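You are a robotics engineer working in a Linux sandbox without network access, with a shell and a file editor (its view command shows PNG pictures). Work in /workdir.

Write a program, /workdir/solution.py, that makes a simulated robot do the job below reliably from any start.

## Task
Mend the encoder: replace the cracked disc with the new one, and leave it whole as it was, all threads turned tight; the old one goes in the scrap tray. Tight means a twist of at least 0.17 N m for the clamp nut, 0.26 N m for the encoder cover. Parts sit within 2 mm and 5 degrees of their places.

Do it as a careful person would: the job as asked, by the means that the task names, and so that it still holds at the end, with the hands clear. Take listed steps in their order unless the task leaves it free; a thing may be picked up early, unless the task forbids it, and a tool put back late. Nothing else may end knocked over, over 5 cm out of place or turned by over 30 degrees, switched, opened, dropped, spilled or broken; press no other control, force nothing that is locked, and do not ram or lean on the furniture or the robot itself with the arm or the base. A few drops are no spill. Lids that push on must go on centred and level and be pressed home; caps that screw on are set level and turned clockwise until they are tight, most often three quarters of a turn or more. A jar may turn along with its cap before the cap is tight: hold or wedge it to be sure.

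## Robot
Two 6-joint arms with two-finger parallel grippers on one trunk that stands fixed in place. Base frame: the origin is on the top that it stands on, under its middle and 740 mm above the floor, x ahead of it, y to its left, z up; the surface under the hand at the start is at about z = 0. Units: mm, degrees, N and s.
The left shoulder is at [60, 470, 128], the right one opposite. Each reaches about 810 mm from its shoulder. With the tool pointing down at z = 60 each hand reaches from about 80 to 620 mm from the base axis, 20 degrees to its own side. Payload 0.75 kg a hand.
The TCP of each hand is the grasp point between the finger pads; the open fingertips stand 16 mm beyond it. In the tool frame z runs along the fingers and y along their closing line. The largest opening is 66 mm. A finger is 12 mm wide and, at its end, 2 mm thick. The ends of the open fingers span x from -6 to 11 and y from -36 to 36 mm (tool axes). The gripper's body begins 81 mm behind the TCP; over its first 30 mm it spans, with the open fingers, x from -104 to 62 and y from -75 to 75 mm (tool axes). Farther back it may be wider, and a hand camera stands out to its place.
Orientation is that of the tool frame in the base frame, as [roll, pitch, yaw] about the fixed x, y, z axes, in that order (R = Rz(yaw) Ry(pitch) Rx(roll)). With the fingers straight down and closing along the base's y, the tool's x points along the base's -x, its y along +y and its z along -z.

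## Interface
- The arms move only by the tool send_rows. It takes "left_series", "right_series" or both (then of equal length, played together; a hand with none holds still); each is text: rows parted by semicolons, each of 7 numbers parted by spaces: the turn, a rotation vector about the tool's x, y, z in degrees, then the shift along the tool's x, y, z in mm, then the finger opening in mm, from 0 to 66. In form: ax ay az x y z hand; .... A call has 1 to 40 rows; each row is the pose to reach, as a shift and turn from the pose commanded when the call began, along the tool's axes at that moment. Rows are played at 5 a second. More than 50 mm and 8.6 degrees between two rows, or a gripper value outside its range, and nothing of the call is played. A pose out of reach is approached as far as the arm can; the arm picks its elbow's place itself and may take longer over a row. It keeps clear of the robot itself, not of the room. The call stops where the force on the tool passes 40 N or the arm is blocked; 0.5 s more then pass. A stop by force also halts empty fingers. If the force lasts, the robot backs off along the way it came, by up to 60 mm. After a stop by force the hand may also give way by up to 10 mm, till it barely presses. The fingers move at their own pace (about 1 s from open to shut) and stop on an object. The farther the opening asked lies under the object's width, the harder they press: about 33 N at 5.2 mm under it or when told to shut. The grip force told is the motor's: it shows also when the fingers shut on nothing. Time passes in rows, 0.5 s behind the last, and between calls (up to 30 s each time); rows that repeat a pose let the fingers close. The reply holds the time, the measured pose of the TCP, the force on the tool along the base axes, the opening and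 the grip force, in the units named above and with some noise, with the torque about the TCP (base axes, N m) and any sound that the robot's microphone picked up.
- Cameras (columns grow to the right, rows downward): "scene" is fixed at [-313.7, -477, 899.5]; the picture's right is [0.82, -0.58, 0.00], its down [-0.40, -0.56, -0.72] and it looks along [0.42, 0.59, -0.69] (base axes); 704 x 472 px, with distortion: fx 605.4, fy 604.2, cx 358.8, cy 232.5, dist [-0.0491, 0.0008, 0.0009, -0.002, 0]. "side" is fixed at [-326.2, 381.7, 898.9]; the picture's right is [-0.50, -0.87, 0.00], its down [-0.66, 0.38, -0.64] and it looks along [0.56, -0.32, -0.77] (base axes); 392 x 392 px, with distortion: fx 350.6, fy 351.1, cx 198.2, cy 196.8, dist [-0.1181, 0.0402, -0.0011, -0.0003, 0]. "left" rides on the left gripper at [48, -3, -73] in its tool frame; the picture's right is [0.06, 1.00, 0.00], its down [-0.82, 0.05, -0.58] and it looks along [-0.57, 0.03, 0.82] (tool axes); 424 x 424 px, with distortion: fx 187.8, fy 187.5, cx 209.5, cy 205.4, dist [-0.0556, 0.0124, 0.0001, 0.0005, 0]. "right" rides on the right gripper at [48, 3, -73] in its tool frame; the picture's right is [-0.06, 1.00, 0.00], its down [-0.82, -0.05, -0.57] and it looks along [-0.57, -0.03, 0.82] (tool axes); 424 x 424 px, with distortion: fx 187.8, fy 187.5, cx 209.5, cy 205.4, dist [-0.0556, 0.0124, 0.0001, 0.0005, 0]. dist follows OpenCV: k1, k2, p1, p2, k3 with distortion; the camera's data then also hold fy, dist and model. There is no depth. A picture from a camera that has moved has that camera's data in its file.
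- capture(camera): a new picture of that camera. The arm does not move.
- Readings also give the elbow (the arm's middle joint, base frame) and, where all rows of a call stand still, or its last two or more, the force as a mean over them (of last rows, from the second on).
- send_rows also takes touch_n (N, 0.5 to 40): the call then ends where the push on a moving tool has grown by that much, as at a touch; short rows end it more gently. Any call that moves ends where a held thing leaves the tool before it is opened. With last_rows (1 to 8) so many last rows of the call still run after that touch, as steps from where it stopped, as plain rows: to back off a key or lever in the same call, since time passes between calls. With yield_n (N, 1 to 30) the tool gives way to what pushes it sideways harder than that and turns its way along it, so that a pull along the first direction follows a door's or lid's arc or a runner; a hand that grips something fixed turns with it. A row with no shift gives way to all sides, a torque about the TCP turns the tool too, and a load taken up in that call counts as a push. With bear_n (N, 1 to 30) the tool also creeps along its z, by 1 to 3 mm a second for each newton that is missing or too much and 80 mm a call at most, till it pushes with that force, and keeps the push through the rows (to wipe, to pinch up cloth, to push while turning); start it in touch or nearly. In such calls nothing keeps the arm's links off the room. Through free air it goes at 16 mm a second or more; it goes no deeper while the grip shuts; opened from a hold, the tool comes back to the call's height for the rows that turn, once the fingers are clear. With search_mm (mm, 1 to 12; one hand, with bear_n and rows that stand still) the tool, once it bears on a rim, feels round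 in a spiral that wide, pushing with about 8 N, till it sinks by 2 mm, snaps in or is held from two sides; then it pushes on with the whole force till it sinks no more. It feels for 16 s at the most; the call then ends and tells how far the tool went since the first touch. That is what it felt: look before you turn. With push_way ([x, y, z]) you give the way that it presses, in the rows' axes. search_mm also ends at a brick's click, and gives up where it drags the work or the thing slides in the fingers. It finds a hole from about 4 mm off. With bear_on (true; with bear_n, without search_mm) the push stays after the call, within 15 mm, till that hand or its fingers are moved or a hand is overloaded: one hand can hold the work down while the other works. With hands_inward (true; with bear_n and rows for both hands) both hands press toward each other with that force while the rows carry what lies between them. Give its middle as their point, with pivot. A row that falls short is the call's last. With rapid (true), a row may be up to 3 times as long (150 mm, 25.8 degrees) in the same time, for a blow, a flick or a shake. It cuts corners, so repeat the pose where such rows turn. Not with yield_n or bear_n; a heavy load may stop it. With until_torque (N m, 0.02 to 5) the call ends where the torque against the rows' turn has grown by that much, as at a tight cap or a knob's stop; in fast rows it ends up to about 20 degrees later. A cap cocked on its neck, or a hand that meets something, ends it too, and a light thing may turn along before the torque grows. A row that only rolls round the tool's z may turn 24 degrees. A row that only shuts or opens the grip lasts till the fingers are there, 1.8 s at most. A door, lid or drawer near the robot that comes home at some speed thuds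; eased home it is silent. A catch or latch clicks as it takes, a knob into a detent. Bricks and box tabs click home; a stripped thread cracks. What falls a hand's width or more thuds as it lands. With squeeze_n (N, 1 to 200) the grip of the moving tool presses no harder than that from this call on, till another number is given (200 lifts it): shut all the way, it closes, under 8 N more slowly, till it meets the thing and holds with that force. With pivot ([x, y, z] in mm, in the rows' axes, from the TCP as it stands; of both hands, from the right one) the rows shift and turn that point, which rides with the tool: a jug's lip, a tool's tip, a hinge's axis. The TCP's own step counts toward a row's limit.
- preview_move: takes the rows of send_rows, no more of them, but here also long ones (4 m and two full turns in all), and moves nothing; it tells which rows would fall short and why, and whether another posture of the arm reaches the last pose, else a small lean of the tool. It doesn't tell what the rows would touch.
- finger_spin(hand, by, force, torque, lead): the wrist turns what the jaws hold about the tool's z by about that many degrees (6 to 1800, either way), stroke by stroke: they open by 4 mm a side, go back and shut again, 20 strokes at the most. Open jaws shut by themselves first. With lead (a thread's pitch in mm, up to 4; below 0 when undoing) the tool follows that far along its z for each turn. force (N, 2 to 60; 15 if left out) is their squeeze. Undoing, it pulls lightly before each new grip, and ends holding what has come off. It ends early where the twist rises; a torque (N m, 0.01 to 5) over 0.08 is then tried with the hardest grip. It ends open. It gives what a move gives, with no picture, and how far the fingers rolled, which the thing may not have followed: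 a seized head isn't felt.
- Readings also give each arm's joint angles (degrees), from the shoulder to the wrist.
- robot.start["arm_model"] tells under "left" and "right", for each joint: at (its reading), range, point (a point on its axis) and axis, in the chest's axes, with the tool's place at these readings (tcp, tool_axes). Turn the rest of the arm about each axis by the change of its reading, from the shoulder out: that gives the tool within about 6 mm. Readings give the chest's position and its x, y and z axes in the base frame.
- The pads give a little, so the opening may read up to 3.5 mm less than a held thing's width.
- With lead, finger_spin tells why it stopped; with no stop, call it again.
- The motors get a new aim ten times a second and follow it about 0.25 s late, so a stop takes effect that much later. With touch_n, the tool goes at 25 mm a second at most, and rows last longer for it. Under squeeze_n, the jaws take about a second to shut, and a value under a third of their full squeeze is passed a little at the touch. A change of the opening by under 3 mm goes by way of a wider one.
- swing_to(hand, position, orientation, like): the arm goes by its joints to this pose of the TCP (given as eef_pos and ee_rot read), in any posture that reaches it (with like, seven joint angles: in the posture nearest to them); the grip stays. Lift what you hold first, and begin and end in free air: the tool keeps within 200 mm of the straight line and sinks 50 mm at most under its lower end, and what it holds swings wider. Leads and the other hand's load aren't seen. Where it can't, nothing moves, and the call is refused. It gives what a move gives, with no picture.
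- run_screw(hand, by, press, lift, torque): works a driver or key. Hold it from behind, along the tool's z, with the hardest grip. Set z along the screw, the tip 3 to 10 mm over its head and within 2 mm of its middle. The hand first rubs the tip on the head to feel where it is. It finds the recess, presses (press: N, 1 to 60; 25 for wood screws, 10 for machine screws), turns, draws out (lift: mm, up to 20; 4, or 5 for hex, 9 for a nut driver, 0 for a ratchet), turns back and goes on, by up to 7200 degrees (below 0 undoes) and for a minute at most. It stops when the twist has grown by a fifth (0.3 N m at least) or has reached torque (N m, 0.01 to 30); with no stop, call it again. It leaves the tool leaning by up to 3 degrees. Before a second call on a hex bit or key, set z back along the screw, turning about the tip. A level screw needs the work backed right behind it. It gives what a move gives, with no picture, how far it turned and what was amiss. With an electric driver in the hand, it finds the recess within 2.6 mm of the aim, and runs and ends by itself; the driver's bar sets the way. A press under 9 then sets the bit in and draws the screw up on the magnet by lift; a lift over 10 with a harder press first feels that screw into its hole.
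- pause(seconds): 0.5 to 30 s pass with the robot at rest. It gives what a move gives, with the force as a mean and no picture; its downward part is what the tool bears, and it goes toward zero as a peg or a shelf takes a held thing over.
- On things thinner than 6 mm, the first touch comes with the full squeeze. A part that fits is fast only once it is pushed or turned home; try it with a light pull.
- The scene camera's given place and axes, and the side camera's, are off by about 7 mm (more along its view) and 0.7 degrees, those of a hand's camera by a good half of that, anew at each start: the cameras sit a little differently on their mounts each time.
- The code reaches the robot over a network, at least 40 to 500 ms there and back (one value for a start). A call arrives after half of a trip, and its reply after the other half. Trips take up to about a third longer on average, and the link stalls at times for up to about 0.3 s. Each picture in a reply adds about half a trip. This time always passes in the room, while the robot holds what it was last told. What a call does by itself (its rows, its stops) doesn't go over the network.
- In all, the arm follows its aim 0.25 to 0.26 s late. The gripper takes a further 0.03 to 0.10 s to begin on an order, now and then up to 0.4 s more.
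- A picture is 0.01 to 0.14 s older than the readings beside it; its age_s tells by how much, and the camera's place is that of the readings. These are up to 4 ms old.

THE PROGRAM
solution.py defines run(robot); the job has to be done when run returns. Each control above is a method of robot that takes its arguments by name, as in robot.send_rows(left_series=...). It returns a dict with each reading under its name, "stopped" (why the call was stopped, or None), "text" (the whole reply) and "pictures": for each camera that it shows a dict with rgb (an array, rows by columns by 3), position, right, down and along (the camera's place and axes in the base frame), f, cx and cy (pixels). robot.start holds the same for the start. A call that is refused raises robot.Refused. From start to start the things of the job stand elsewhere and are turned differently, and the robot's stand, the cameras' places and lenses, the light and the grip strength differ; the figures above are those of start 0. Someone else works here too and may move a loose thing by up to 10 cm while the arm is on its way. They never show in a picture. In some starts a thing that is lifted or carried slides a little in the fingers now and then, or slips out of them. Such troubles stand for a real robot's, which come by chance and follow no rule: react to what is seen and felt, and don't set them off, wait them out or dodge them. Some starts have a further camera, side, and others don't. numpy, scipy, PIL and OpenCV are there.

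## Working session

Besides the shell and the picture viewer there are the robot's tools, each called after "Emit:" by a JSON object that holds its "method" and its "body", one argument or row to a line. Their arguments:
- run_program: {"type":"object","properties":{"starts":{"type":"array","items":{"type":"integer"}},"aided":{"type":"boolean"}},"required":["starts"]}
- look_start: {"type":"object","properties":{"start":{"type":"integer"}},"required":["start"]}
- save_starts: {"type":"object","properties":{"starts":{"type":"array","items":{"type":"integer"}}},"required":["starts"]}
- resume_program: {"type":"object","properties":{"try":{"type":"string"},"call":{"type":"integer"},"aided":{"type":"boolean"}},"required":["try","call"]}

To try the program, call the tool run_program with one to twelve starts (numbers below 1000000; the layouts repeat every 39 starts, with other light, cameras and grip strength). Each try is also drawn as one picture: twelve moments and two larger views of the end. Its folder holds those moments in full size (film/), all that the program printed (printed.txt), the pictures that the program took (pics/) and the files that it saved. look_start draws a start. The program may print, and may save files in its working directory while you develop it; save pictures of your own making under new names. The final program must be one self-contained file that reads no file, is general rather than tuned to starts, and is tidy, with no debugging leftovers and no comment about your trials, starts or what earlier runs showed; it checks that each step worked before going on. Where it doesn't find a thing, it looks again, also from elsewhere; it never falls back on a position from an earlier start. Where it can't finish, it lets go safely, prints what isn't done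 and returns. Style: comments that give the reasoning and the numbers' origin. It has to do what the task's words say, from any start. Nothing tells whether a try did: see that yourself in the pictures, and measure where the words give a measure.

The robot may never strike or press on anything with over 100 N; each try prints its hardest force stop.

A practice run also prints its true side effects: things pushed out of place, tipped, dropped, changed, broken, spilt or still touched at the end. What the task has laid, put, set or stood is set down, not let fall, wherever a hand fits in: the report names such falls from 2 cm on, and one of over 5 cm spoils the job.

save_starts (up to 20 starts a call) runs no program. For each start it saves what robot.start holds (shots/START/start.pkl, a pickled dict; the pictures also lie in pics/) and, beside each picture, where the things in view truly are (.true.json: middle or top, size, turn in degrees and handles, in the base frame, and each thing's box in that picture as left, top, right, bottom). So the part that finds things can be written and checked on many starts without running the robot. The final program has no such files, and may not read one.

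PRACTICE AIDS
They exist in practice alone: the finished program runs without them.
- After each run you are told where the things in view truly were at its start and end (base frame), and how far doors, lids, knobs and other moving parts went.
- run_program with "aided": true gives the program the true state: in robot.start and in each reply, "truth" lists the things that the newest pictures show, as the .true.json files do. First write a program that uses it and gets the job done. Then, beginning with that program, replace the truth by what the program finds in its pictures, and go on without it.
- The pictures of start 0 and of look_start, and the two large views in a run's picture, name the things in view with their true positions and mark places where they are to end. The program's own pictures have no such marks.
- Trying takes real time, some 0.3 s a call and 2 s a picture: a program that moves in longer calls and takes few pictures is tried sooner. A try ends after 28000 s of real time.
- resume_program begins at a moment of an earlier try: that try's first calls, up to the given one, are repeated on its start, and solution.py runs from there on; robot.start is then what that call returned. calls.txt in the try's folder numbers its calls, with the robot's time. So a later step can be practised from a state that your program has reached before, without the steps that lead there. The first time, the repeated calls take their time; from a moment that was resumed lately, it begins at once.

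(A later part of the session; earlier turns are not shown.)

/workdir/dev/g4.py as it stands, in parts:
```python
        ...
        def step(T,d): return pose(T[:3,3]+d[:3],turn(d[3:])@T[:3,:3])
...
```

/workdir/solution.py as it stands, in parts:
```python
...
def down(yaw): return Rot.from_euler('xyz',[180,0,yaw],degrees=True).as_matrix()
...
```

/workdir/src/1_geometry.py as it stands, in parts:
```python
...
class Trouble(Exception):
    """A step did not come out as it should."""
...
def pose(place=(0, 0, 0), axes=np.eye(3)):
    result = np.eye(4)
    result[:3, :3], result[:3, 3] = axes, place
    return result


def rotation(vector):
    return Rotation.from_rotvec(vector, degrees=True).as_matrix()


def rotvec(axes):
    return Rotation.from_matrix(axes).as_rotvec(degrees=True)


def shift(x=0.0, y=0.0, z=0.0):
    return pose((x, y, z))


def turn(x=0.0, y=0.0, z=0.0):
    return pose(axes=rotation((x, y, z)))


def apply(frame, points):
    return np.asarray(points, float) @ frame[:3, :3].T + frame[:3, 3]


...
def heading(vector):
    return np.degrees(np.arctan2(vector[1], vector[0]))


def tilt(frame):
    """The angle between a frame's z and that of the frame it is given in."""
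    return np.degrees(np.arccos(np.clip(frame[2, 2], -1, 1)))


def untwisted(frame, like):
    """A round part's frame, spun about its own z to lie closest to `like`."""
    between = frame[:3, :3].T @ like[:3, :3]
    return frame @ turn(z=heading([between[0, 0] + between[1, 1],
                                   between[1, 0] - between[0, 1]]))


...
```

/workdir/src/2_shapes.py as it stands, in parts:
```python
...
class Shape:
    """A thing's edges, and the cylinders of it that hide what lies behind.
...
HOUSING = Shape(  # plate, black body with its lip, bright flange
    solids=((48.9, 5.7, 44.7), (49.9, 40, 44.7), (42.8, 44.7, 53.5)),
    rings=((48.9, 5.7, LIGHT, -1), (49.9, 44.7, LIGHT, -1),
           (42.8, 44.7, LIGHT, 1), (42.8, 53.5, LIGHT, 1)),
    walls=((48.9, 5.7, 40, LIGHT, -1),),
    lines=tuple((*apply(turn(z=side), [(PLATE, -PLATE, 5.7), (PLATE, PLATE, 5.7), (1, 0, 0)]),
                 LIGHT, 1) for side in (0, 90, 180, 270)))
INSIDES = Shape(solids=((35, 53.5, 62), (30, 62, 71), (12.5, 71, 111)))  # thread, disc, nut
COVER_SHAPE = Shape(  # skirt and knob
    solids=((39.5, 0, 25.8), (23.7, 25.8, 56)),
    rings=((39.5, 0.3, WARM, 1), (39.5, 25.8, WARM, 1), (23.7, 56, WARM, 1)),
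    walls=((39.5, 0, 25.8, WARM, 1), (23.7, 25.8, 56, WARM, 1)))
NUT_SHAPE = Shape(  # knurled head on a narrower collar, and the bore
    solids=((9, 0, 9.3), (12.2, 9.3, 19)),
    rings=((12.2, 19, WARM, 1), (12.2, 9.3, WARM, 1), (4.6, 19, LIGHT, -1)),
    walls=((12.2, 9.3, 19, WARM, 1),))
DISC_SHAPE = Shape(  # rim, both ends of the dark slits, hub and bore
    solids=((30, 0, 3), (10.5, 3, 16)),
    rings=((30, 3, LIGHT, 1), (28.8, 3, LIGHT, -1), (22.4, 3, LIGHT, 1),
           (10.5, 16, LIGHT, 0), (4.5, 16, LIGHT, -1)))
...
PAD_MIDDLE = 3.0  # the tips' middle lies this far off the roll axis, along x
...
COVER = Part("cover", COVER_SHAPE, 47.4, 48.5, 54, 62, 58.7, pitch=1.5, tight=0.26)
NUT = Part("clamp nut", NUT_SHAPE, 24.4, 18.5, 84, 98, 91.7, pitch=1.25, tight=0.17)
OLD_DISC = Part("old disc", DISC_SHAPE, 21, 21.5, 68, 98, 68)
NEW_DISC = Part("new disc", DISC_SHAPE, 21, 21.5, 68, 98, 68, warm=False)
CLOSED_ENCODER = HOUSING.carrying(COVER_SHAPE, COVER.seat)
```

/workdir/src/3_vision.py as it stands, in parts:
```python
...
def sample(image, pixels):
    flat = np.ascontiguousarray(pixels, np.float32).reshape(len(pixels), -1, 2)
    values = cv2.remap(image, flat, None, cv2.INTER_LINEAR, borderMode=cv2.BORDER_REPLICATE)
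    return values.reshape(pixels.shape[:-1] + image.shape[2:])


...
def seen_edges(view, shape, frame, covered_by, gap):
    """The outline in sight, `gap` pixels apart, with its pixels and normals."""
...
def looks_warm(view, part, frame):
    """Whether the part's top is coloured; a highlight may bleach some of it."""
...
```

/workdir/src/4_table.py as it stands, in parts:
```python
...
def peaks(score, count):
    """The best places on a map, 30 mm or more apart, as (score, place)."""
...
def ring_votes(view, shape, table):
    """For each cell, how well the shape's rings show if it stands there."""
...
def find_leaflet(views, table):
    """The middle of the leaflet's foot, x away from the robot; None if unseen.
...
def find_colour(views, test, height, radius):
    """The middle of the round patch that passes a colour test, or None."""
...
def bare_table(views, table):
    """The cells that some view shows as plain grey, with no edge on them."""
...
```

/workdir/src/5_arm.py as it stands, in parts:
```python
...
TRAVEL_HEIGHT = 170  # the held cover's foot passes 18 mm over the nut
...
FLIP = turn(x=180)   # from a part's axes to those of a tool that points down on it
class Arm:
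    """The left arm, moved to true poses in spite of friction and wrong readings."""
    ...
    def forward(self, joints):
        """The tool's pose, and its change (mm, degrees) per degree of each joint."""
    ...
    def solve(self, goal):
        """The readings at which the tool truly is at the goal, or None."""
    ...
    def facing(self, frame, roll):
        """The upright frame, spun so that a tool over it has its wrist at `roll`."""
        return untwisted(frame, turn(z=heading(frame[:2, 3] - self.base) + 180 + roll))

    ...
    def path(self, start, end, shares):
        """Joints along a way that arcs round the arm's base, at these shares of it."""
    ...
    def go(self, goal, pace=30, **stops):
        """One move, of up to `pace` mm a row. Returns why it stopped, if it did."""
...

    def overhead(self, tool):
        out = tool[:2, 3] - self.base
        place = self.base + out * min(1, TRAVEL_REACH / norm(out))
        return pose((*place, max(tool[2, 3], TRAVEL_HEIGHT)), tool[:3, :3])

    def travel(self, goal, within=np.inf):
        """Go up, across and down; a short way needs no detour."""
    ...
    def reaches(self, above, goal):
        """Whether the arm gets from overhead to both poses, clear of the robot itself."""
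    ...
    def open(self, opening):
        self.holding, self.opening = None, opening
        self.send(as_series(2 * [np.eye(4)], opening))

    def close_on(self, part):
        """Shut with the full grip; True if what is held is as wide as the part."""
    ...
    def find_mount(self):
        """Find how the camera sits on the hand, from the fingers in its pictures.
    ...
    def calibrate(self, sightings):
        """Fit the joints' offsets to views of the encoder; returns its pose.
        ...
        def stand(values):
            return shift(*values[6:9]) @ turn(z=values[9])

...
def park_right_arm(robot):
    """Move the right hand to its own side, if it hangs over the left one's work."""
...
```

```bash
cd /workdir && python - <<'EOF'
import re
p='src/5_arm.py'; s=open(p).read()
s=s.replace('''    def overhead(self, tool):
''','''    def lower(self, goal):
        """Creep to the goal, or to a touch of 8 N on the way there."""
        for _ in range(6):
            before = self.tool[2, 3]
            # Friction alone can pass for a touch; then the next try gets on.
            if not self.go(goal, pace=4, touch_n=8) or before - self.tool[2, 3] < 1:
                break

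    def overhead(self, tool):
''')
open(p,'w').write(s)
EOF
cat > src/6_scene.py <<'EOF'
# ------------------------------------------------------------------- scene

# Places (radius, bearing) round the arm's base from which the hand camera sees
# all the table that the arm reaches; the fingertips pass over the leaflet.
LOOKOUTS = (180, -45), (180, -100), (320, -80), (440, -72)
LOOKOUT_HEIGHT = 295
HOVER = 45  # over a grip, the fingertips then clear the part by 20 mm or more
GOOD_MATCH = 0.5  # true fits have 0.7 or more of their outline on edges, false ones 0.3


def hand_points(opening):
    """Points on the fingers, the rail, the motor and the camera, in tool axes."""
    fingers = [(x, side * (opening / 2 + bulge), z) for side in (-1, 1) for x in (-8, 11)
               for bulge, z in ((3, 16), (10, 0), (17, -20), (25, -40), (32, -60))]
    rail = [(x, y, -81) for x in (-30, 30) for y in range(-75, 76, 25)]
    motor = [(x, y, z) for x in (-104, -80, -55) for y in (-25, 0, 25) for z in (-81, -135)]
    camera = [(x, y, -58) for x in (40, 62) for y in (-22, 0, 22)]
    return np.array(fingers + rail + motor + camera, float)


class Scene:
    """Where things are, and the looking that keeps this true."""

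    def __init__(self, arm):
        self.arm = arm
        self.stand = None    # the encoder as the arm was calibrated on it
        self.encoder = None  # the encoder as last seen from close by
        self.leaflet = self.tray = self.carrier = self.bare = None
        self.fitted = {part: part.seat for part in (OLD_DISC, NUT, COVER)}  # heights
        self.lying = {}      # the poses of loose parts
        self.in_hand = None  # the held part's pose in tool axes

    @property
    def table(self):
        return self.stand[2, 3]

    def over(self, place, height, roll=0):
        return self.arm.facing(shift(*place, height), roll) @ FLIP

    def lookouts(self, roll=0):
        return [self.over(self.arm.base + radius * rotation((0, 0, bearing))[:2, 0],
                          LOOKOUT_HEIGHT, roll) for radius, bearing in LOOKOUTS]

    def look_from(self, tool):
        self.arm.travel(tool)
        return self.arm.look()

    def survey(self):
        """Find the encoder, calibrate the arm on it, and map the table."""
        arm, views, sightings = self.arm, [], []

        def sight(tool):
            view = self.look_from(tool)
            views.append(view)
            _, place = peaks(ring_votes(view, CLOSED_ENCODER, 0), 1)[0]
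            # The plate is square, so a quarter turn of guesses covers all.
            guesses = [shift(*place) @ turn(z=angle) for angle in (0, -36, -18, 18, 36)]
            frame, match = locate(view, CLOSED_ENCODER, guesses, (10, 10, 20), (30, 30, 30, 5, 5, 30))
            if match > 0.6:
                sightings.append((view.joints, inv(view.pose) @ frame))

        for roll in 0, 40, -40:
            if not sightings:
                for tool in self.lookouts(roll):
                    sight(tool)
        if not sightings:
            raise Trouble("the encoder is not to be seen")
        # Close views from three sides tell the wrist's offsets apart.
        place = arm.calibrate(sightings)[:2, 3]
        for roll in 90, -30, -150:
            sight(self.over(place, TRAVEL_HEIGHT, roll))
        self.stand = self.encoder = arm.calibrate(sightings)
        for view in views:
            view.pose = arm.forward(view.joints + arm.offsets)[0] @ arm.mount
        views = views[:-3]
        self.leaflet = find_leaflet(views, self.table)
        self.tray = find_colour(views, is_red, self.table + 14, 62)
        self.carrier = find_colour(views, is_blue, self.table + 6, 38)
        self.bare = bare_table(views, self.table)
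        fits = [fit for fit in (self.spot(view, NEW_DISC) for view in views) if fit]
        if fits:
            self.lying[NEW_DISC] = max(fits, key=lambda fit: fit[1])[0]

    def in_front(self, but=None):
        """The round things that may hide others, with their poses."""
        things = [(part.shape, self.encoder @ shift(z=z))
                  for part, z in self.fitted.items() if part is not but]
        if self.arm.holding not in (None, but) and self.in_hand is not None:
            things.append((self.arm.holding.shape, self.arm.tool @ self.in_hand))
        return things

    def see_encoder(self, view):
        expected = pose(self.encoder[:3, 3], self.stand[:3, :3])
        hiding = self.in_front() + [(BOARD, self.encoder)]
        frame, match = locate(view, HOUSING, [expected], (6, 6, 6), (3, 3, 3, 0.4, 0.4, 1),
                              covered_by=hiding)
        if match < GOOD_MATCH:
            raise Trouble("the encoder doesn't show clearly")
        self.encoder = frame

    def see_fitted(self, view, part):
        """Measure how high a part sits on the encoder's axis; returns its pose."""
        self.see_encoder(view)
        frame, match = locate(view, part.shape, [self.encoder @ shift(z=self.fitted[part])],
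                              (1.5, 1.5, 8), (0.4, 0.4, 5, 0.5, 0.5, 0.01))
        if match < GOOD_MATCH:
            raise Trouble(f"the {part.name} doesn't show on the encoder")
        self.fitted[part] = (inv(self.encoder) @ frame)[2, 3]
        return pose(frame[:3, 3], self.encoder[:3, :3])

    def see_held(self, view):
        """Measure the held part's pose, for it may have slid in the fingers."""
        part, tool = self.arm.holding, self.arm.tool
        # The pads centre it and square it across their closing line, tool y.
        frame, match = locate(view, part.shape, [tool @ self.in_hand], (5, 2, 8),
                              (3, 1, 3, 1.5, 3, 0.01), tool[:3, :3])
        if match < GOOD_MATCH:
            raise Trouble(f"the {part.name} doesn't show between the fingers")
        self.in_hand = inv(tool) @ frame

    def fit_lying(self, view, part, frame):
        """Fit a part near this pose; a disc may lean on something by 15 degrees."""
        guesses, lean = [frame], 1
        if part.shape is DISC_SHAPE:
            lean = 8
            guesses += [shift(*frame[:2, 3], self.table + 6) @ turn(z=angle) @ turn(x=11)
                        @ turn(z=-angle) for angle in range(0, 360, 60)]
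        frame, match = locate(view, part.shape, guesses, (6, 6, 8), (10, 10, 4, lean, lean, 0.01),
                              covered_by=self.in_front() + [(HOUSING, self.encoder)])
        if match > GOOD_MATCH and looks_warm(view, part, frame) == part.warm:
            return frame, match
        return None

    def see_lying(self, view, part):
        fit = self.fit_lying(view, part, self.lying[part])
        if not fit:
            raise Trouble(f"the {part.name} is no longer where it was")
        self.lying[part] = fit[0]
        return fit[0]

    def spot(self, view, part):
        """The best fit of a part anywhere on the table in this view, or None."""
        votes = ring_votes(view, part.shape, self.table)
        votes[self.off_table()] = -1
        fits = [self.fit_lying(view, part, shift(*place, self.table))
                for vote, place in peaks(votes, 3) if vote > 0.1]
        return max(filter(None, fits), key=lambda fit: fit[1], default=None)

    def find(self, part):
        """Look for a loose part where it last was, and then all over the table."""
        tools = self.lookouts(0) + self.lookouts(50) + self.lookouts(-50)
        if part in self.lying:
            tools[:0] = [self.arm.overhead(self.over(self.lying[part][:2, 3], 0, roll))
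                         for roll in (0, 40)]
        for tool in tools:
            fit = self.spot(self.look_from(tool), part)
            if fit:
                self.lying[part] = fit[0]
                return
        raise Trouble(f"the {part.name} is not to be seen")

    def off_table(self):
        """The map's cells under the leaflet, the encoder's body and the robot."""
        cells = np.dstack([GRID, np.full(GRID.shape[:2], self.table)])
        taken = self.from_leaflet(cells) < 0
        for place, radius in (self.encoder[:2, 3], 50), ((0, 0), 50), (self.arm.base, 80):
            taken |= norm(GRID - place, axis=2) < radius
        return taken

    def from_leaflet(self, points):
        """How far points are from the leaflet's face; below 0 inside it."""
        if self.leaflet is None:
            return np.full(points.shape[:-1], np.inf)
        x, y, z = np.moveaxis(apply(inv(self.leaflet), points), -1, 0)
        # Its middle is only roughly known along its foot, hence the extra width.
        return np.maximum(0.9 * (0.5 * z - x), abs(y) - LEAFLET_WIDTH / 2 - 40)

    def obstacles(self, but):
        """Upright cylinders round all that stands about: place, radius, top."""
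        things = [((0, 0), 50, 60), ((0, 0), 28, 600),                # the robot's mast
                  (self.arm.base, 105, 12), (self.arm.base, 70, 300),  # the arm's foot
                  (self.encoder[:2, 3], 88, 8), (self.encoder[:2, 3], 64, 35),  # plate, gland
                  (self.encoder[:2, 3], 50, 54), (self.encoder[:2, 3], 35, 71),
                  (self.encoder[:2, 3], 13, 111)]
        if self.carrier is not None:
            things.append((self.carrier, 40, 22))
        if self.tray is not None and but is not OLD_DISC:
            things.append((self.tray, 82, 24))
        return things + [(frame[:2, 3], part.radius, part.height)
                         for part, frame in self.lying.items() if part is not but]

    def clearance(self, tool, part):
        """The least gap between the hand, open for this part, and other things."""
        points = apply(tool, hand_points(part.opening))
        gaps = [np.maximum(norm(points[:, :2] - place, axis=1) - radius,
                           points[:, 2] - self.table - top)
                for place, radius, top in self.obstacles(part)]
        return np.min(gaps + [self.from_leaflet(points)])

    def free_places(self, part):
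        """Places for a part on bare table, with room round it, near ones first."""
        free = self.bare & ~self.off_table()
        for place, radius, _ in self.obstacles(part):
            free &= norm(GRID - place, axis=2) > radius
        room = cv2.distanceTransform(np.uint8(free), cv2.DIST_L2, 5) * CELL - part.radius
        # Nearer its base or its mast the arm is in its own way; 25 mm of room
        # is ample for the fingers and the map's errors.
        reach = norm(GRID - self.arm.base, axis=2)
        handy = (reach > 190) & (reach < 480) & (norm(GRID, axis=2) > 125) & (room > 10)
        score = np.minimum(room, 25) - 0.03 * norm(GRID - self.encoder[:2, 3], axis=2)
        return [place for value, place in peaks(np.where(handy, score, -np.inf), 12)
                if np.isfinite(value)]


EOF
cat > src/7_job.py <<'EOF'
# --------------------------------------------------------------------- job

STROKE = 300      # of the wrist's 350 degrees
TRAY_REACH = 566  # the tool still points down there when a disc is over the rim


def raised(tool, by):
    """The tool drawn back along its fingers."""
    return tool @ shift(z=-by)


def nominal_hold(part):
    """A part's pose in tool axes. What is to be turned lies on the wrist's axis."""
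    return shift(0 if part.pitch else PAD_MIDDLE, 0, part.grip) @ FLIP


class Job:
    def __init__(self, robot):
        self.robot = robot
        self.arm = Arm(robot)
        self.scene = Scene(self.arm)

    def tool_for(self, frame, roll, hold):
        """The tool's pose for a part at `frame` that is held as in `hold`."""
        tool = frame @ inv(hold)
        # The part is round, so the tool may swing round the part's axis.
        wanted = heading(frame[:2, 3] - self.arm.base) + 180 + roll
        return frame @ turn(z=wanted - heading(tool[:2, 0])) @ inv(hold)

    def best_roll(self, part, frame, hold):
        """The wrist's roll that keeps the hand clear at this pose; None if none does."""
        def merit(roll):
            gap = self.scene.clearance(self.tool_for(frame, roll, hold), part)
            return min(gap, 20) - abs(roll) / 30

        for roll in sorted(range(-150, 151, 15), key=merit, reverse=True):
            tool = self.tool_for(frame, roll, hold)
            if self.scene.clearance(tool, part) > 0 and self.arm.reaches(raised(tool, HOVER), tool):
                return roll
        return None

    def grip(self, part, roll, see):
        """Close in on a part that `see` finds in a view, and shut the fingers on it."""
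        arm = self.arm
        for _ in range(5):
            frame = see(arm.look(), part)
            goal = self.tool_for(frame, roll, nominal_hold(part))
            miss = (inv(goal) @ arm.tool)[:3, 3]
            if norm(miss[:2]) < 0.7 and abs(miss[2]) < 1.2:
                break
            if norm(miss[:2]) > 3 and miss[2] < -15:  # line up before coming down
                goal = raised(goal, -miss[2])
            arm.move(goal, within=0.5)
        if not arm.close_on(part):
            raise Trouble(f"the fingers missed the {part.name}")

    def grip_fitted(self, part, roll):
        arm, scene = self.arm, self.scene
        goal = self.tool_for(scene.encoder @ shift(z=scene.fitted[part]), roll, nominal_hold(part))
        arm.open(part.opening)
        if norm(goal[:3, 3] - arm.tool[:3, 3]) > 8:
            arm.travel(raised(goal, HOVER))
        elif abs(arm.solve(goal)[5] - arm.joints[5]) > 5:
            arm.roll(arm.solve(goal)[5] - arm.joints[5])
        self.grip(part, roll, scene.see_fitted)

    def lift(self, part):
        """Draw the gripped part straight up, and see how it is held."""
        arm, scene = self.arm, self.scene
        clear = part.entry + 10 - scene.fitted[part] if part in scene.fitted else 25
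        scene.in_hand = nominal_hold(part)
        scene.lying[part] = arm.tool @ scene.in_hand
        scene.fitted.pop(part, None)
        if arm.go(raised(arm.tool, clear), pace=8):
            raise Trouble(f"the {part.name} caught on something")
        arm.move(arm.overhead(arm.tool))
        scene.see_held(arm.look())

    def unscrew(self, part):
        """Turn a part off its thread, and end holding it."""
        arm, scene = self.arm, self.scene
        rise = part.pitch * STROKE / 360
        for _ in range(int((part.loose - part.seat) / rise) + 5):
            self.grip_fitted(part, -STROKE / 2)
            arm.roll(STROKE, rise)
            scene.fitted[part] = min(scene.fitted[part] + rise, part.loose)
            if scene.fitted[part] > part.loose - 1.5:
                # The arm is soft: on a thread that still holds, this is a light pull.
                before = arm.tool
                arm.go(raised(before, 7), pace=4)
                if arm.tool[2, 3] - before[2, 3] > 3.5:
                    return
                arm.go(raised(arm.tool, -6), pace=4)
        raise Trouble(f"the {part.name} doesn't come off its thread")

    def fetch(self, part):
        """Get a part into the hand, from the encoder or from the table."""
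        arm, scene = self.arm, self.scene
        if arm.holding is part:
            return
        if part in scene.fitted and part.pitch:
            self.unscrew(part)
        elif part in scene.fitted:
            self.grip_fitted(part, 0)
        else:
            arm.open(part.opening)
            scene.find(part)
            roll = self.best_roll(part, scene.lying[part], nominal_hold(part))
            if roll is None:
                raise Trouble(f"the hand can't get at the {part.name}")
            arm.travel(raised(self.tool_for(scene.lying[part], roll, nominal_hold(part)), HOVER))
            self.grip(part, roll, scene.see_lying)
        self.lift(part)

    def let_go(self, part):
        """Open, and draw back far enough to see the part whole."""
        self.arm.open(part.opening)
        self.scene.in_hand = None
        self.arm.go(raised(self.arm.tool, HOVER), pace=15)

    def set_down(self, part, frame, roll):
        """Lower the held part till it stands at this pose, and let go of it."""
        arm, scene = self.arm, self.scene
        arm.travel(raised(self.tool_for(frame, roll, scene.in_hand), HOVER))
        scene.see_held(arm.look())
        goal = self.tool_for(frame, roll, scene.in_hand)
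        arm.move(raised(goal, 25), within=2)
        arm.lower(raised(goal, -12))  # the table's height is known to 6 mm or so
        if arm.tool[2, 3] - goal[2, 3] > 8:
            scene.bare &= norm(GRID - frame[:2, 3], axis=2) > part.radius
            raise Trouble(f"something lies where the {part.name} was to go")
        scene.lying[part] = pose((arm.tool @ scene.in_hand)[:3, 3])
        self.let_go(part)
        scene.see_lying(arm.look(), part)

    def set_aside(self, part):
        scene = self.scene
        for place in scene.free_places(part):
            frame = shift(*place, scene.table)
            roll = self.best_roll(part, frame, scene.in_hand)
            if roll is not None:
                return self.set_down(part, frame, roll)
        raise Trouble(f"there is no room for the {part.name}")

    def put_on(self, part):
        """Bring the held part over the encoder's axis and slide it down."""
        arm, scene = self.arm, self.scene
        roll = STROKE / 2 if part.pitch else 0

        def tool_at(height):
            return self.tool_for(scene.encoder @ shift(z=height), roll, scene.in_hand)

        arm.travel(tool_at(part.entry + HOVER))
        for gap, within in (HOVER, 3), (15, 1), (5, 0.5):
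            for _ in range(5):
                arm.move(tool_at(part.entry + gap), within)
                view = arm.look()
                scene.see_held(view)
                scene.see_encoder(view)
                if norm((inv(scene.encoder) @ arm.tool @ scene.in_hand)[:2, 3]) < 1.4 * within:
                    break
        arm.lower(tool_at(part.loose - 4))
        height = (inv(scene.encoder) @ arm.tool @ scene.in_hand)[2, 3]
        if height > part.loose + 2:
            raise Trouble(f"the {part.name} didn't slide on")
        scene.fitted[part] = height
        del scene.lying[part]
        arm.open(part.opening)
        scene.in_hand = None

    def screw_home(self, part):
        """Run a part down its thread until it meets its seat."""
        arm, scene = self.arm, self.scene
        sink = part.pitch * STROKE / 360
        for _ in range(int((part.loose - part.seat) / sink) + 5):
            self.grip_fitted(part, STROKE / 2)
            # Aiming 3 mm too low pushes with 7 N, so that the thread catches.
            push = 3 if scene.fitted[part] > part.loose - 1.5 else 0
            reply = arm.roll(-STROKE, -sink - push, until_torque=0.15)
            if reply["stopped"] and scene.fitted[part] - sink < part.seat + 1:
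                return
            scene.fitted[part] -= sink
        raise Trouble(f"the {part.name} doesn't run down its thread")

    def tighten(self, part):
        """Turn on in small steps, and return the twist that was reached (N m)."""
        arm = self.arm
        self.grip_fitted(part, 60)
        arm.open(part.opening)
        # The wrist's friction shows as a torque too: measure it with open fingers.
        friction = np.mean([arm.roll(-4)["left_moment"][2] for _ in range(5)][1:])
        self.grip_fitted(part, 40)
        twists = []
        for _ in range(25):
            twists.append(arm.roll(-4)["left_moment"][2] - friction)
            if twists[-1] > 1.7 * part.tight:
                break
            if len(twists) > 8 and np.mean(twists[-3:]) < np.mean(twists[-6:-3]) + 0.01 and twists[-1] > 0.1:
                break
        return max(twists)

    # The steps. Each can be begun again after a mishap.

    def get_ready(self):
        park_right_arm(self.robot)
        arm = self.arm
        arm.move(shift(z=max(0, LOOKOUT_HEIGHT - arm.tool[2, 3])) @ arm.tool)
        for tool in self.scene.lookouts():
            arm.travel(tool)
            if arm.find_mount():
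                return self.scene.survey()
        raise Trouble("the hand camera doesn't show the fingers")

    def take_off(self, part):
        self.fetch(part)
        self.set_aside(part)

    def scrap(self, part):
        arm, scene = self.arm, self.scene
        self.fetch(part)
        view = scene.look_from(arm.overhead(scene.over(scene.tray, 0)))
        tray = find_colour([view], is_red, scene.table + 14, 62)
        scene.tray = tray
        out = tray - arm.base
        frame = shift(*(arm.base + out * min(1, TRAY_REACH / norm(out))), scene.table + 4)
        roll = self.best_roll(part, frame, scene.in_hand)
        if roll is None:
            raise Trouble("the hand can't get into the tray")
        self.set_down(part, frame, roll)

    def fit(self, part):
        arm, scene = self.arm, self.scene
        if part not in scene.fitted:
            self.fetch(part)
            self.put_on(part)
        if part.pitch:
            self.screw_home(part)
            twist = self.tighten(part)
            print(f"{part.name}: {twist:.2f} N m")
        self.let_go(part)
        scene.see_fitted(arm.look(), part)
        if abs(scene.fitted[part] - part.seat) > 1.5:
            raise Trouble(f"the {part.name} isn't on its seat")

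    def back_off(self):
        """Get clear above the work; only a part that is off the encoder stays held."""
        arm = self.arm
        if arm.holding is None or arm.holding in self.scene.fitted:
            arm.open(max(arm.opening, min(arm.width + 16, 66)))
        arm.go(raised(arm.tool, HOVER), pace=15)
        arm.go(arm.overhead(arm.tool))

    def attempt(self, step, *parts):
        for _ in range(4):
            try:
                step(*parts)
                return True
            except (Trouble, self.robot.Refused) as trouble:
                print(f"Trouble: {trouble}")
                self.back_off()
        return False


def run(robot):
    job = Job(robot)
    steps = [("find the things", job.get_ready),
             ("take off the cover", job.take_off, COVER),
             ("take off the clamp nut", job.take_off, NUT),
             ("scrap the old disc", job.scrap, OLD_DISC),
             ("fit the new disc", job.fit, NEW_DISC),
             ("screw on the clamp nut", job.fit, NUT),
             ("screw on the cover", job.fit, COVER)]
    for number, (_, *step) in enumerate(steps):
        if not job.attempt(*step):
            print("Not done:", ", ".join(name for name, *_ in steps[number:]))
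            break
    else:
        print("Done.")
    job.back_off()
EOF
python - <<'EOF'
p='/workdir/src/2_shapes.py'; s=open(p).read()
s=s.replace("INSIDES = Shape(solids=((35, 53.5, 62), (30, 62, 71), (12.5, 71, 111)))  # thread, disc, nut","BOARD = Shape(solids=((35, 53.5, 63), (4, 63, 100)))  # cover's thread with the board, shaft")
open(p,'w').write(s)
EOF
cat > dev/tail.py <<'EOF'


# ======================= development tail =======================
import os, pickle, sys, time, traceback
np.set_printoptions(precision=2, suppress=True, linewidth=220)
_LOG = []
_N = dict(call=0, pic=0, t=0.0)
_TRUTH = {}
_JOB = []
def log(*a):
    _LOG.append(' '.join(str(x) for x in a))
_names = {id(HOUSING): 'HOUS', id(COVER_SHAPE): 'COVER', id(NUT_SHAPE): 'NUT', id(DISC_SHAPE): 'DISC', id(CLOSED_ENCODER): 'CLOSED'}
_locate = locate
_FITS = []
def locate(view, shape, guesses, span, doubt, axes=np.eye(3), covered_by=()):
    frame, match = _locate(view, shape, guesses, span, doubt, axes, covered_by)
    name = _names.get(id(shape), 'FING')
    log(f"   fit p{_N['pic']} {sys._getframe(1).f_code.co_name} {name} m={match:.2f} at", frame[:3, 3], 'd', (frame[:3, 3] - guesses[0][:3, 3]) @ axes, 'rot', rotvec(frame[:3, :3] @ guesses[0][:3, :3].T) @ axes, f'tilt {tilt(frame):.1f}')
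    try:
        e, px, _ = seen_edges(view, shape, frame, covered_by, 4)
        px = px[sample(view.open, px) > .5]
        _FITS.append(dict(pic=view.number if hasattr(view, 'number') else _N['pic'], name=name, match=match, px=px, frame=frame, cam=view.pose.copy(), who=sys._getframe(1).f_code.co_name, guess=guesses[0]))
    except Exception as ex:
        pass
    return frame, match
_look = Arm.look
def look(self):
    v = _look(self); v.number = _N['pic']
    _VIEWS[_N['pic']] = dict(pose=v.pose.copy(), tool=self.tool, width=self.width, joints=self.joints)
    return v
_VIEWS = {}
_PICS = {}
Arm.look = look
class Spy:
    def __init__(s, robot):
        s._r = robot; s.start = robot.start; s.Refused = robot.Refused
    def __getattr__(s, name):
        f = getattr(s._r, name)
        def g(**kw):
            _N['call'] += 1
            r = f(**kw)
            who = '/'.join(sys._getframe(k).f_code.co_name for k in (4, 3, 2) if k < len(traceback.extract_stack()))
            t = r.get('truth')
            if t:
                for x in (t['things'] if isinstance(t, dict) else t):
                    if x['name'] in _TRUTH and 'centre' in x and norm(np.subtract(x['centre'], _TRUTH[x['name']]['centre'])) > .9 or x['name'] not in _TRUTH and any(k in x['name'] for k in ('disc', 'nut', 'cover')):
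                        log('   truth', x['name'], x.get('centre'), 'tilt', x.get('tilt'), 'yaw', x.get('yaw'))
                    _TRUTH[x['name']] = x
            if name == 'capture':
                _N['pic'] += 1
                _PICS[_N['pic']] = r['pictures'][kw['camera']]
            elif name == 'preview_move':
                if 'fall short' in r['text']: log(f"c{_N['call']} preview", r['text'][:160].replace('\n', ' '))
            else:
                _N['t'] = r.get('time')
                extra = [l for l in r['text'].split('\n') if not l.startswith(('left_', 'right_', 'chest', 'time', 'left joints allow', 'truth'))]
                ser = kw.get('left_series', '')
                log(f"c{_N['call']} t{r.get('time')} {who} n{ser.count(';') + 1} [{ser.split(';')[-1]}]", {k: v for k, v in kw.items() if 'series' not in k} or '', r.get('left_eef_pos'), 'q6', r['left_joint angles'][6], 'F', r.get('left_contact_force'), 'Mz', r['left_moment'][2], 'w', r.get('left_gripper_width'), r.get('left_gripper_force'), r.get('stopped') or '', [x[:150] for x in extra] or '')
            return r
        return g
_move = Arm.move
def move(self, goal, within=np.inf):
    _move(self, goal, within)
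    m = inv(goal) @ self.tool
    log('      move miss', m[:3, 3], f'tilt {tilt(m):.2f} within', within)
Arm.move = move
for _k in ('fetch', 'set_down', 'put_on', 'screw_home', 'tighten', 'unscrew', 'lift', 'get_ready', 'scrap', 'back_off'):
    def _wrap(k, f):
        def g(self, *a):
            log(f'=== {k}', *[x.name if isinstance(x, Part) else (x[:3, 3] if isinstance(x, np.ndarray) else x) for x in a], f"(call {_N['call']})")
            if not _JOB: _JOB.append(self)
            return f(self, *a)
        return g
    if hasattr(Job, _k): setattr(Job, _k, _wrap(_k, getattr(Job, _k)))
_sf = Scene.see_fitted
def see_fitted(self, view, part):
    r = _sf(self, view, part); log(f'      height {part.name} {self.fitted[part]:.2f}'); return r
Scene.see_fitted = see_fitted
_sh = Scene.see_held
def see_held(self, view, *a):
    r = _sh(self, view, *a); log('      in hand', self.in_hand[:3, 3], rotvec(untwisted(FLIP @ self.in_hand, np.eye(4))[:3, :3])); return r
Scene.see_held = see_held
_sv = Scene.survey
def survey(self):
    _sv(self); log('   offsets', self.arm.offsets, 'stand', self.stand[:3, 3], 'leaflet', None if self.leaflet is None else (self.leaflet[:3, 3], heading(self.leaflet[:, 0])), 'tray', self.tray, 'carrier', self.carrier, 'lying', {p.name: f[:3, 3] for p, f in self.lying.items()})
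Scene.survey = survey
_print = print
def print(*a):
    log('>>>', *a); _print(*a)
_run = run
def run(robot):
    t = time.process_time()
    try:
        _run(Spy(robot))
    except Exception:
        print(traceback.format_exc()[-900:])
    finally:
        _print('calls', _N['call'], 'pics', _N['pic'], 'time', _N['t'], 'cpu', round(time.process_time() - t))
        open('log.txt', 'w').write('\n'.join(_LOG) + '\n')
        j = _JOB[0] if _JOB else None
        pickle.dump(dict(fits=_FITS, views=_VIEWS, pics=_PICS, start=robot.start, bare=j and j.scene.bare, mount=j and j.arm.mount, offsets=j and j.arm.offsets), open('dbg.pkl', 'wb'))
EOF
cat > dev/mk.sh <<'EOF'
#!/bin/bash
cd /workdir
if [ "$1" = final ]; then cat src/[1-7]_*.py > solution.py; else cat src/[1-7]_*.py dev/tail.py $1 > solution.py; fi
python -c "import ast;ast.parse(open('solution.py').read())" && python -m pyflakes solution.py 2>/dev/null; wc -l solution.py
EOF
chmod +x dev/mk.sh; dev/mk.sh; python -c "
import sys; sys.path.insert(0,'/workdir'); import solution"; df -h /workdir | tail -1
```

```text
1397 solution.py
/dev/vda        252G  2.1G   80G   3% /
```

Emit:
{"method": "run_program", "body": {
  "starts": [0],
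  "aided": true
}}

```text
start 0: the program ran to its end; ended at 651 s after 445 calls; force stops 0; side effects: encoder worn is still touched; picture: runs/017_start0/film.png
truly, at the start (base frame, mm): new disc middle [169.0, 338.0, 8.0], turned -102.0 degrees; encoder cover middle [175.0, 140.0, 82.0], turned -90.0 degrees; encoder scrap top [215.0, -90.0, 4.0], turned -90.0 degrees; leaflet middle [388.0, 174.0, 133.0], turned -88.0 degrees; disc carrier middle [102.0, 316.0, 11.0], turned -82.0 degrees; card tray left back ear middle [234.0, -558.0, 2.0], turned to 0.0 degrees (shut 90.0, open 0.0); card tray left inner wall middle [145.0, -488.0, 2.0], turned to 0.0 degrees (shut 90.0, open 0.0); card tray left wall top middle [145.0, -520.0, 2.0], turned to 0.0 degrees (shut 90.0, open 0.0); leaflet middle [474.0, -680.0, 133.0], turned -90.0 degrees; card tray left outer wall middle [145.0, -552.0, 2.0], turned to 0.0 degrees (shut 90.0, open 0.0); card tray back wall middle [236.0, -680.0, 2.0], turned to 0.0 degrees (shut 90.0, open 0.0); card tray middle [145.0, -680.0, 2.0], turned -90.0 degrees; blue impeller middle [50.0, -320.0, 23.0], turned -79.0 degrees; red impeller middle [320.0, -770.0, 23.0], turned -90.0 degrees
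truly, at the end (base frame, mm): new disc middle [169.0, 338.0, 8.0], turned -102.0 degrees; clamp nut middle [170.0, 266.0, 10.0], turned 2.0 degrees; encoder cover middle [27.0, 172.0, 28.0], turned -152.0 degrees; cracked disc middle [192.0, -6.0, 160.0], turned -93.0 degrees; encoder scrap top [215.0, -90.0, 4.0], turned -90.0 degrees; scrap tray middle [215.0, -90.0, 12.0], turned -90.0 degrees; leaflet middle [388.0, 174.0, 133.0], turned -88.0 degrees; card tray left back ear middle [234.0, -558.0, 2.0], turned to 0.0 degrees (shut 90.0, open 0.0); card tray left inner wall middle [145.0, -488.0, 2.0], turned to 0.0 degrees (shut 90.0, open 0.0); card tray left wall top middle [145.0, -520.0, 2.0], turned to 0.0 degrees (shut 90.0, open 0.0); leaflet middle [474.0, -680.0, 133.0], turned -90.0 degrees; card tray left outer wall middle [145.0, -552.0, 2.0], turned to 0.0 degrees (shut 90.0, open 0.0); blue impeller middle [50.0, -320.0, 23.0], turned -79.0 degrees; disc carrier middle [102.0, 316.0, 11.0], turned -82.0 degrees; card tray back wall middle [236.0, -680.0, 2.0], turned to 0.0 degrees (shut 90.0, open 0.0); card tray middle [145.0, -680.0, 2.0], turned -90.0 degrees
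truly, parts that move: card tray left back ear turns from 90 (shut) to 0 (open) degrees: 0 at the start, 0 to 0 on the way, 0 at the end; card tray left inner wall turns from 90 (shut) to 0 (open) degrees: 0 at the start, 0 to 0 on the way, 0 at the end; card tray left wall top turns from 90 (shut) to 0 (open) degrees: 0 at the start, 0 to 0 on the way, 0 at the end; card tray left outer wall turns from 90 (shut) to 0 (open) degrees: 0 at the start, 0 to 0 on the way, 0 at the end; card tray back wall turns from 90 (shut) to 0 (open) degrees: 0 at the start, 0 to 0 on the way, 0 at the end
Trouble: the old disc doesn't show between the fingers
Traceback (most recent call last):
  File "solution.py", line 1390, in run
    _run(Spy(robot))
    ~~~~^^^^^^^^^^^^
  File "solution.py", line 1291, in run
    if not job.attempt(*step):
           ~~~~~~~~~~~^^^^^^^
  File "solution.py", line 1273, in attempt
    step(*parts)
    ~~~~^^^^^^^^
  File "solution.py", line 1368, in g
    return f(self, *a)
  File "solution.py", line 1241, in scrap
    out = tray - arm.base
          ~~~~~^~~~~~~~~~
TypeError: unsupported operand type(s) for -: 'NoneType' and 'float'

calls 445 pics 81 time 650.5 cpu 11
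```

```bash
cd /workdir && wc -l solution.py src/*; sed -n 1,110p runs/017_start0/log.txt | cut -c1-230
```

```text
  1397 solution.py
    90 src/1_geometry.py
   156 src/2_shapes.py
   165 src/3_vision.py
   114 src/4_table.py
   278 src/5_arm.py
   214 src/6_scene.py
   279 src/7_job.py
  2693 total
=== get_ready (call 0)
   truth new disc [169.0, 338.0, 8.0] tilt 0 yaw -102.0
   truth encoder cover [175.0, 140.0, 82.0] tilt 0 yaw -90.0
   truth disc carrier [102.0, 316.0, 11.0] tilt 0 yaw -82.0
   truth leaflet [474.0, -680.0, 133.0] tilt 0 yaw -90.0
c1 t1.3 move/go/send n3 [-0.072 0.197 -0.007 -1.709 -0.630 -14.535 66.000]  [289.1, 387.0, 293.8] q6 19.9 F [-3.3, 1.3, -3.6] Mz -0.04 w 66.0 0.0  
      move miss [0.28 0.69 1.21] tilt 0.50 within inf
   truth leaflet [388.0, 174.0, 133.0] tilt 0 yaw -88.0
   truth leaflet [474.0, -680.0, 133.0] tilt 0 yaw -90.0
c2 t4.7 move/go/send n13 [-0.002 -1.127 45.642 106.872 -41.787 2.365 66.000]  [185.7, 342.2, 295.4] q6 0.5 F [1.9, -1.0, 3.1] Mz 0.03 w 66.0 0.0  
      move miss [ 0.82 -1.56 -0.4 ] tilt 0.32 within inf
   truth leaflet [388.0, 174.0, 133.0] tilt 0 yaw -88.0
   truth leaflet [474.0, -680.0, 133.0] tilt 0 yaw -90.0
c3 t6.1 move/go/send n3 [0.306 0.357 -0.100 -4.912 1.555 1.527 66.000]  [188.7, 341.1, 293.9] q6 -0.6 F [-0.4, -1.4, 2.1] Mz 0.05 w 66.0 0.0  
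      move miss [-2.08 -0.21  1.1 ] tilt 0.30 within inf
   truth leaflet [388.0, 174.0, 133.0] tilt 0 yaw -88.0
   truth leaflet [474.0, -680.0, 133.0] tilt 0 yaw -90.0
c4 t7.7 find_mount/open/send n2 [0.000 0.000 0.000 0.000 0.000 0.000 40.000]  [188.9, 341.0, 293.3] q6 -0.7 F [-1.2, -1.3, 0.6] Mz 0.07 w 39.9 0.2  
   truth leaflet [388.0, 174.0, 133.0] tilt 0 yaw -88.0
   truth leaflet [474.0, -680.0, 133.0] tilt 0 yaw -90.0
   fit p1 find_mount FING m=0.96 at [ 4.92  2.18 -6.25] d [ 4.92  2.18 -6.25] rot [ 0.24 -0.04 -0.21] tilt 0.2
   truth leaflet [388.0, 174.0, 133.0] tilt 0 yaw -88.0
   truth leaflet [474.0, -680.0, 133.0] tilt 0 yaw -90.0
c6 t9.7 find_mount/open/send n2 [0.000 0.000 0.000 0.000 0.000 0.000 66.000]  [189.0, 341.2, 293.1] q6 -0.7 F [0.0, -1.9, 1.3] Mz 0.04 w 66.0 0.0  
   truth leaflet [388.0, 174.0, 133.0] tilt 0 yaw -88.0
   truth leaflet [474.0, -680.0, 133.0] tilt 0 yaw -90.0
   fit p2 find_mount FING m=0.97 at [ 4.89  2.22 -6.05] d [ 4.89  2.22 -6.05] rot [ 0.19 -0.05 -0.29] tilt 0.2
   truth leaflet [388.0, 174.0, 133.0] tilt 0 yaw -88.0
   truth leaflet [474.0, -680.0, 133.0] tilt 0 yaw -90.0
c8 t11.6 move/go/send n3 [-0.000 -1.088 -0.539 3.783 -0.602 -6.366 66.000]  [186.0, 343.3, 296.1] q6 -0.5 F [-0.6, -0.3, -2.4] Mz -0.03 w 66.0 0.1  
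      move miss [ 1.38 -0.57 -1.1 ] tilt 0.10 within inf
   truth leaflet [388.0, 174.0, 133.0] tilt 0 yaw -88.0
   truth leaflet [474.0, -680.0, 133.0] tilt 0 yaw -90.0
   fit p3 sight CLOSED m=0.92 at [171.58 146.76  -8.93] d [ 1.58 -5.24 -8.93] rot [ 0.62 -0.98 -2.61] tilt 1.2
   truth leaflet [388.0, 174.0, 133.0] tilt 0 yaw -88.0
c10 t15.9 move/go/send n14 [-0.002 1.123 54.893 74.781 -149.283 5.112 66.000]  [29.0, 290.4, 294.0] q6 0.7 F [1.2, -0.3, 2.0] Mz -0.06 w 66.0 0.0  
      move miss [-2.27  0.56  1.  ] tilt 0.72 within inf
   truth leaflet [474.0, -680.0, 133.0] tilt 0 yaw -90.0
   truth leaflet [388.0, 174.0, 133.0] tilt 0 yaw -88.0
c11 t17.4 move/go/send n3 [0.597 -0.400 0.271 4.632 -0.158 -1.016 66.000]  [28.3, 294.1, 294.8] q6 0.7 F [-0.5, -1.2, 1.8] Mz 0.05 w 66.0 0.0  
      move miss [ 1.25 -0.77  0.2 ] tilt 0.32 within inf
   truth leaflet [474.0, -680.0, 133.0] tilt 0 yaw -90.0
   truth leaflet [388.0, 174.0, 133.0] tilt 0 yaw -88.0
   fit p4 sight CLOSED m=0.90 at [181.5  128.88   1.26] d [ 3.5  -1.12  1.26] rot [-0.54 -2.38 -2.75] tilt 2.4
   truth leaflet [474.0, -680.0, 133.0] tilt 0 yaw -90.0
c13 t21.1 move/go/send n11 [0.335 0.219 -19.708 -125.291 111.006 -0.028 66.000]  [111.8, 154.3, 290.7] q6 -0.3 F [-0.9, 4.0, -3.6] Mz -0.02 w 66.0 0.0  
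      move miss [ 0.12 -3.91  4.3 ] tilt 1.12 within inf
   truth leaflet [388.0, 174.0, 133.0] tilt 0 yaw -88.0
   truth leaflet [474.0, -680.0, 133.0] tilt 0 yaw -90.0
c14 t22.5 move/go/send n3 [-0.239 -1.626 -1.228 1.394 4.029 -7.090 66.000]  [116.4, 153.8, 292.4] q6 0.1 F [-0.4, 0.0, -2.5] Mz -0.02 w 66.0 0.0  
      move miss [-1.17  0.54  2.6 ] tilt 0.51 within inf
   truth leaflet [388.0, 174.0, 133.0] tilt 0 yaw -88.0
   truth leaflet [474.0, -680.0, 133.0] tilt 0 yaw -90.0
   fit p5 sight CLOSED m=0.80 at [185.01 138.98   0.48] d [ 3.01 -1.02  0.48] rot [ 0.69 -1.8  -2.9 ] tilt 1.9
   truth leaflet [388.0, 174.0, 133.0] tilt 0 yaw -88.0
   truth leaflet [474.0, -680.0, 133.0] tilt 0 yaw -90.0
c16 t25.8 move/go/send n9 [-0.185 0.699 -7.454 -115.683 61.472 4.313 66.000]  [199.1, 51.6, 295.9] q6 -0.4 F [-3.0, 6.7, -4.9] Mz 0.07 w 66.0 0.0  
      move miss [-0.88  2.9  -0.9 ] tilt 0.40 within inf
   truth leaflet [388.0, 174.0, 133.0] tilt 0 yaw -88.0
   truth leaflet [474.0, -680.0, 133.0] tilt 0 yaw -90.0
c17 t27.2 move/go/send n3 [0.019 -0.685 0.009 1.745 -4.666 -1.245 66.000]  [199.2, 48.7, 292.7] q6 -0.4 F [2.6, -7.8, 4.1] Mz -0.07 w 66.0 0.1  
      move miss [-3.66  2.1   2.3 ] tilt 0.22 within inf
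   truth leaflet [388.0, 174.0, 133.0] tilt 0 yaw -88.0
   truth leaflet [474.0, -680.0, 133.0] tilt 0 yaw -90.0
   fit p6 sight CLOSED m=0.91 at [187.23 145.67  -0.56] d [ 1.23  1.67 -0.56] rot [ 1.59 -1.1  -2.68] tilt 1.9
   truth leaflet [388.0, 174.0, 133.0] tilt 0 yaw -88.0
   truth leaflet [474.0, -680.0, 133.0] tilt 0 yaw -90.0
c19 t29.9 travel/roll/send n5 [0 0 -87.441 0 0 -0.000 66]  [199.1, 49.5, 291.4] q6 86.9 F [1.7, -7.6, 3.8] Mz -0.05 w 66.0 0.3  
   truth leaflet [388.0, 174.0, 133.0] tilt 0 yaw -88.0
   truth leaflet [474.0, -680.0, 133.0] tilt 0 yaw -90.0
c20 t32.9 move/go/send n10 [-0.432 -1.968 -0.104 -3.158 95.295 122.786 66.000]  [175.2, 142.3, 170.2] q6 87.9 F [3.2, -4.4, 0.0] Mz -0.07 w 66.0 0.1  
      move miss [ 0.15  3.23 -0.73] tilt 0.41 within inf
   truth leaflet [388.0, 174.0, 133.0] tilt 0 yaw -88.0
   truth leaflet [474.0, -680.0, 133.0] tilt 0 yaw -90.0
c21 t34.3 move/go/send n3 [-0.476 -0.165 0.806 -0.136 -3.743 1.417 66.000]  [174.6, 142.5, 169.6] q6 87.9 F [-0.9, 5.1, -2.4] Mz 0.04 w 66.0 0.2  
      move miss [ 0.69  3.66 -0.06] tilt 0.33 within inf
   truth leaflet [388.0, 174.0, 133.0] tilt 0 yaw -88.0
   truth leaflet [474.0, -680.0, 133.0] tilt 0 yaw -90.0
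   fit p7 sight CLOSED m=0.88 at [171.06 134.04   0.27] d [1.06 0.04 0.27] rot [ 0.01  0.3  -0.34] tilt 0.3
   truth leaflet [388.0, 174.0, 133.0] tilt 0 yaw -88.0
   truth leaflet [474.0, -680.0, 133.0] tilt 0 yaw -90.0
c23 t37.3 travel/roll/send n7 [0 0 120.698 0 0 -0.000 66]  [175.0, 141.6, 171.1] q6 -32.8 F [-0.7, 2.3, -1.7] Mz 0.0 w 66.0 0.1  
   truth leaflet [388.0, 174.0, 133.0] tilt 0 yaw -88.0
   truth leaflet [474.0, -680.0, 133.0] tilt 0 yaw -90.0
c24 t38.7 move/go/send n3 [0.051 -0.451 -0.941 -2.987 4.805 0.104 66.000]  [177.0, 137.1, 170.2] q6 -33.0 F [-2.4, 3.2, -1.3] Mz 0.01 w 66.0 0.1  
      move miss [-1.98  1.   -0.64] tilt 0.22 within inf
   truth leaflet [388.0, 174.0, 133.0] tilt 0 yaw -88.0
   truth leaflet [474.0, -680.0, 133.0] tilt 0 yaw -90.0
c25 t40.1 move/go/send n3 [0.082 -0.199 -0.419 4.233 -2.575 -1.410 66.000]  [176.6, 137.5, 169.8] q6 -33.0 F [1.3, -4.6, 0.6] Mz -0.04 w 66.0 0.1  
      move miss [-1.69  0.54 -0.25] tilt 0.03 within inf
   truth leaflet [388.0, 174.0, 133.0] tilt 0 yaw -88.0
   truth leaflet [474.0, -680.0, 133.0] tilt 0 yaw -90.0
   fit p8 sight CLOSED m=0.90 at [171.86 133.23   0.18] d [-0.14 -0.77  0.18] rot [-0.12  0.12 -0.43] tilt 0.2
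   truth leaflet [388.0, 174.0, 133.0] tilt 0 yaw -88.0
   truth leaflet [474.0, -680.0, 133.0] tilt 0 yaw -90.0
c27 t42.9 travel/roll/send n6 [0 0 119.822 0 0 -0.000 66]  [176.6, 137.9, 170.2] q6 -151.9 F [1.4, -5.2, 0.9] Mz 0.05 w 66.0 0.0  
   truth leaflet [388.0, 174.0, 133.0] tilt 0 yaw -88.0
   truth leaflet [474.0, -680.0, 133.0] tilt 0 yaw -90.0
c28 t44.3 move/go/send n3 [0.756 -1.046 1.428 -3.781 0.739 5.258 66.000]  [175.6, 140.6, 168.5] q6 -153.4 F [0.6, -1.6, 2.0] Mz 0.08 w 66.0 0.0  
      move miss [-1.48 -0.48  1.02] tilt 0.16 within inf
   truth leaflet [388.0, 174.0, 133.0] tilt 0 yaw -88.0
   truth leaflet [474.0, -680.0, 133.0] tilt 0 yaw -90.0
c29 t45.7 move/go/send n3 [-0.031 0.363 -0.565 2.533 0.821 -2.333 66.000]  [175.8, 141.2, 168.4] q6 -153.4 F [-0.1, 1.4, -0.8] Mz -0.03 w 66.0 0.1  
      move miss [-1.73 -1.06  1.14] tilt 0.27 within inf
   truth leaflet [388.0, 174.0, 133.0] tilt 0 yaw -88.0
   truth leaflet [474.0, -680.0, 133.0] tilt 0 yaw -90.0
   fit p9 sight CLOSED m=0.91 at [170.44 132.59   0.34] d [-1.56  0.59  0.34] rot [-0.31  0.4  -0.46] tilt 0.5
   fit p9 fit_lying DISC m=0.51 at [168.57 333.04  -1.96] d [ 0.57  1.04 -0.19] rot [ 1.64  2.12 -0.  ] tilt 2.7
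   fit p9 fit_lying DISC m=0.38 at [ 447.6  -128.64   -0.6 ] d [ 3.6  -4.64  1.17] rot [ 0.6   6.68 -0.01] tilt 6.7
   fit p9 fit_lying DISC m=0.42 at [ 439.28 -170.83   -1.  ] d [ 3.28 -0.83  0.77] rot [ 1.61 -1.17  0.  ] tilt 2.0
```

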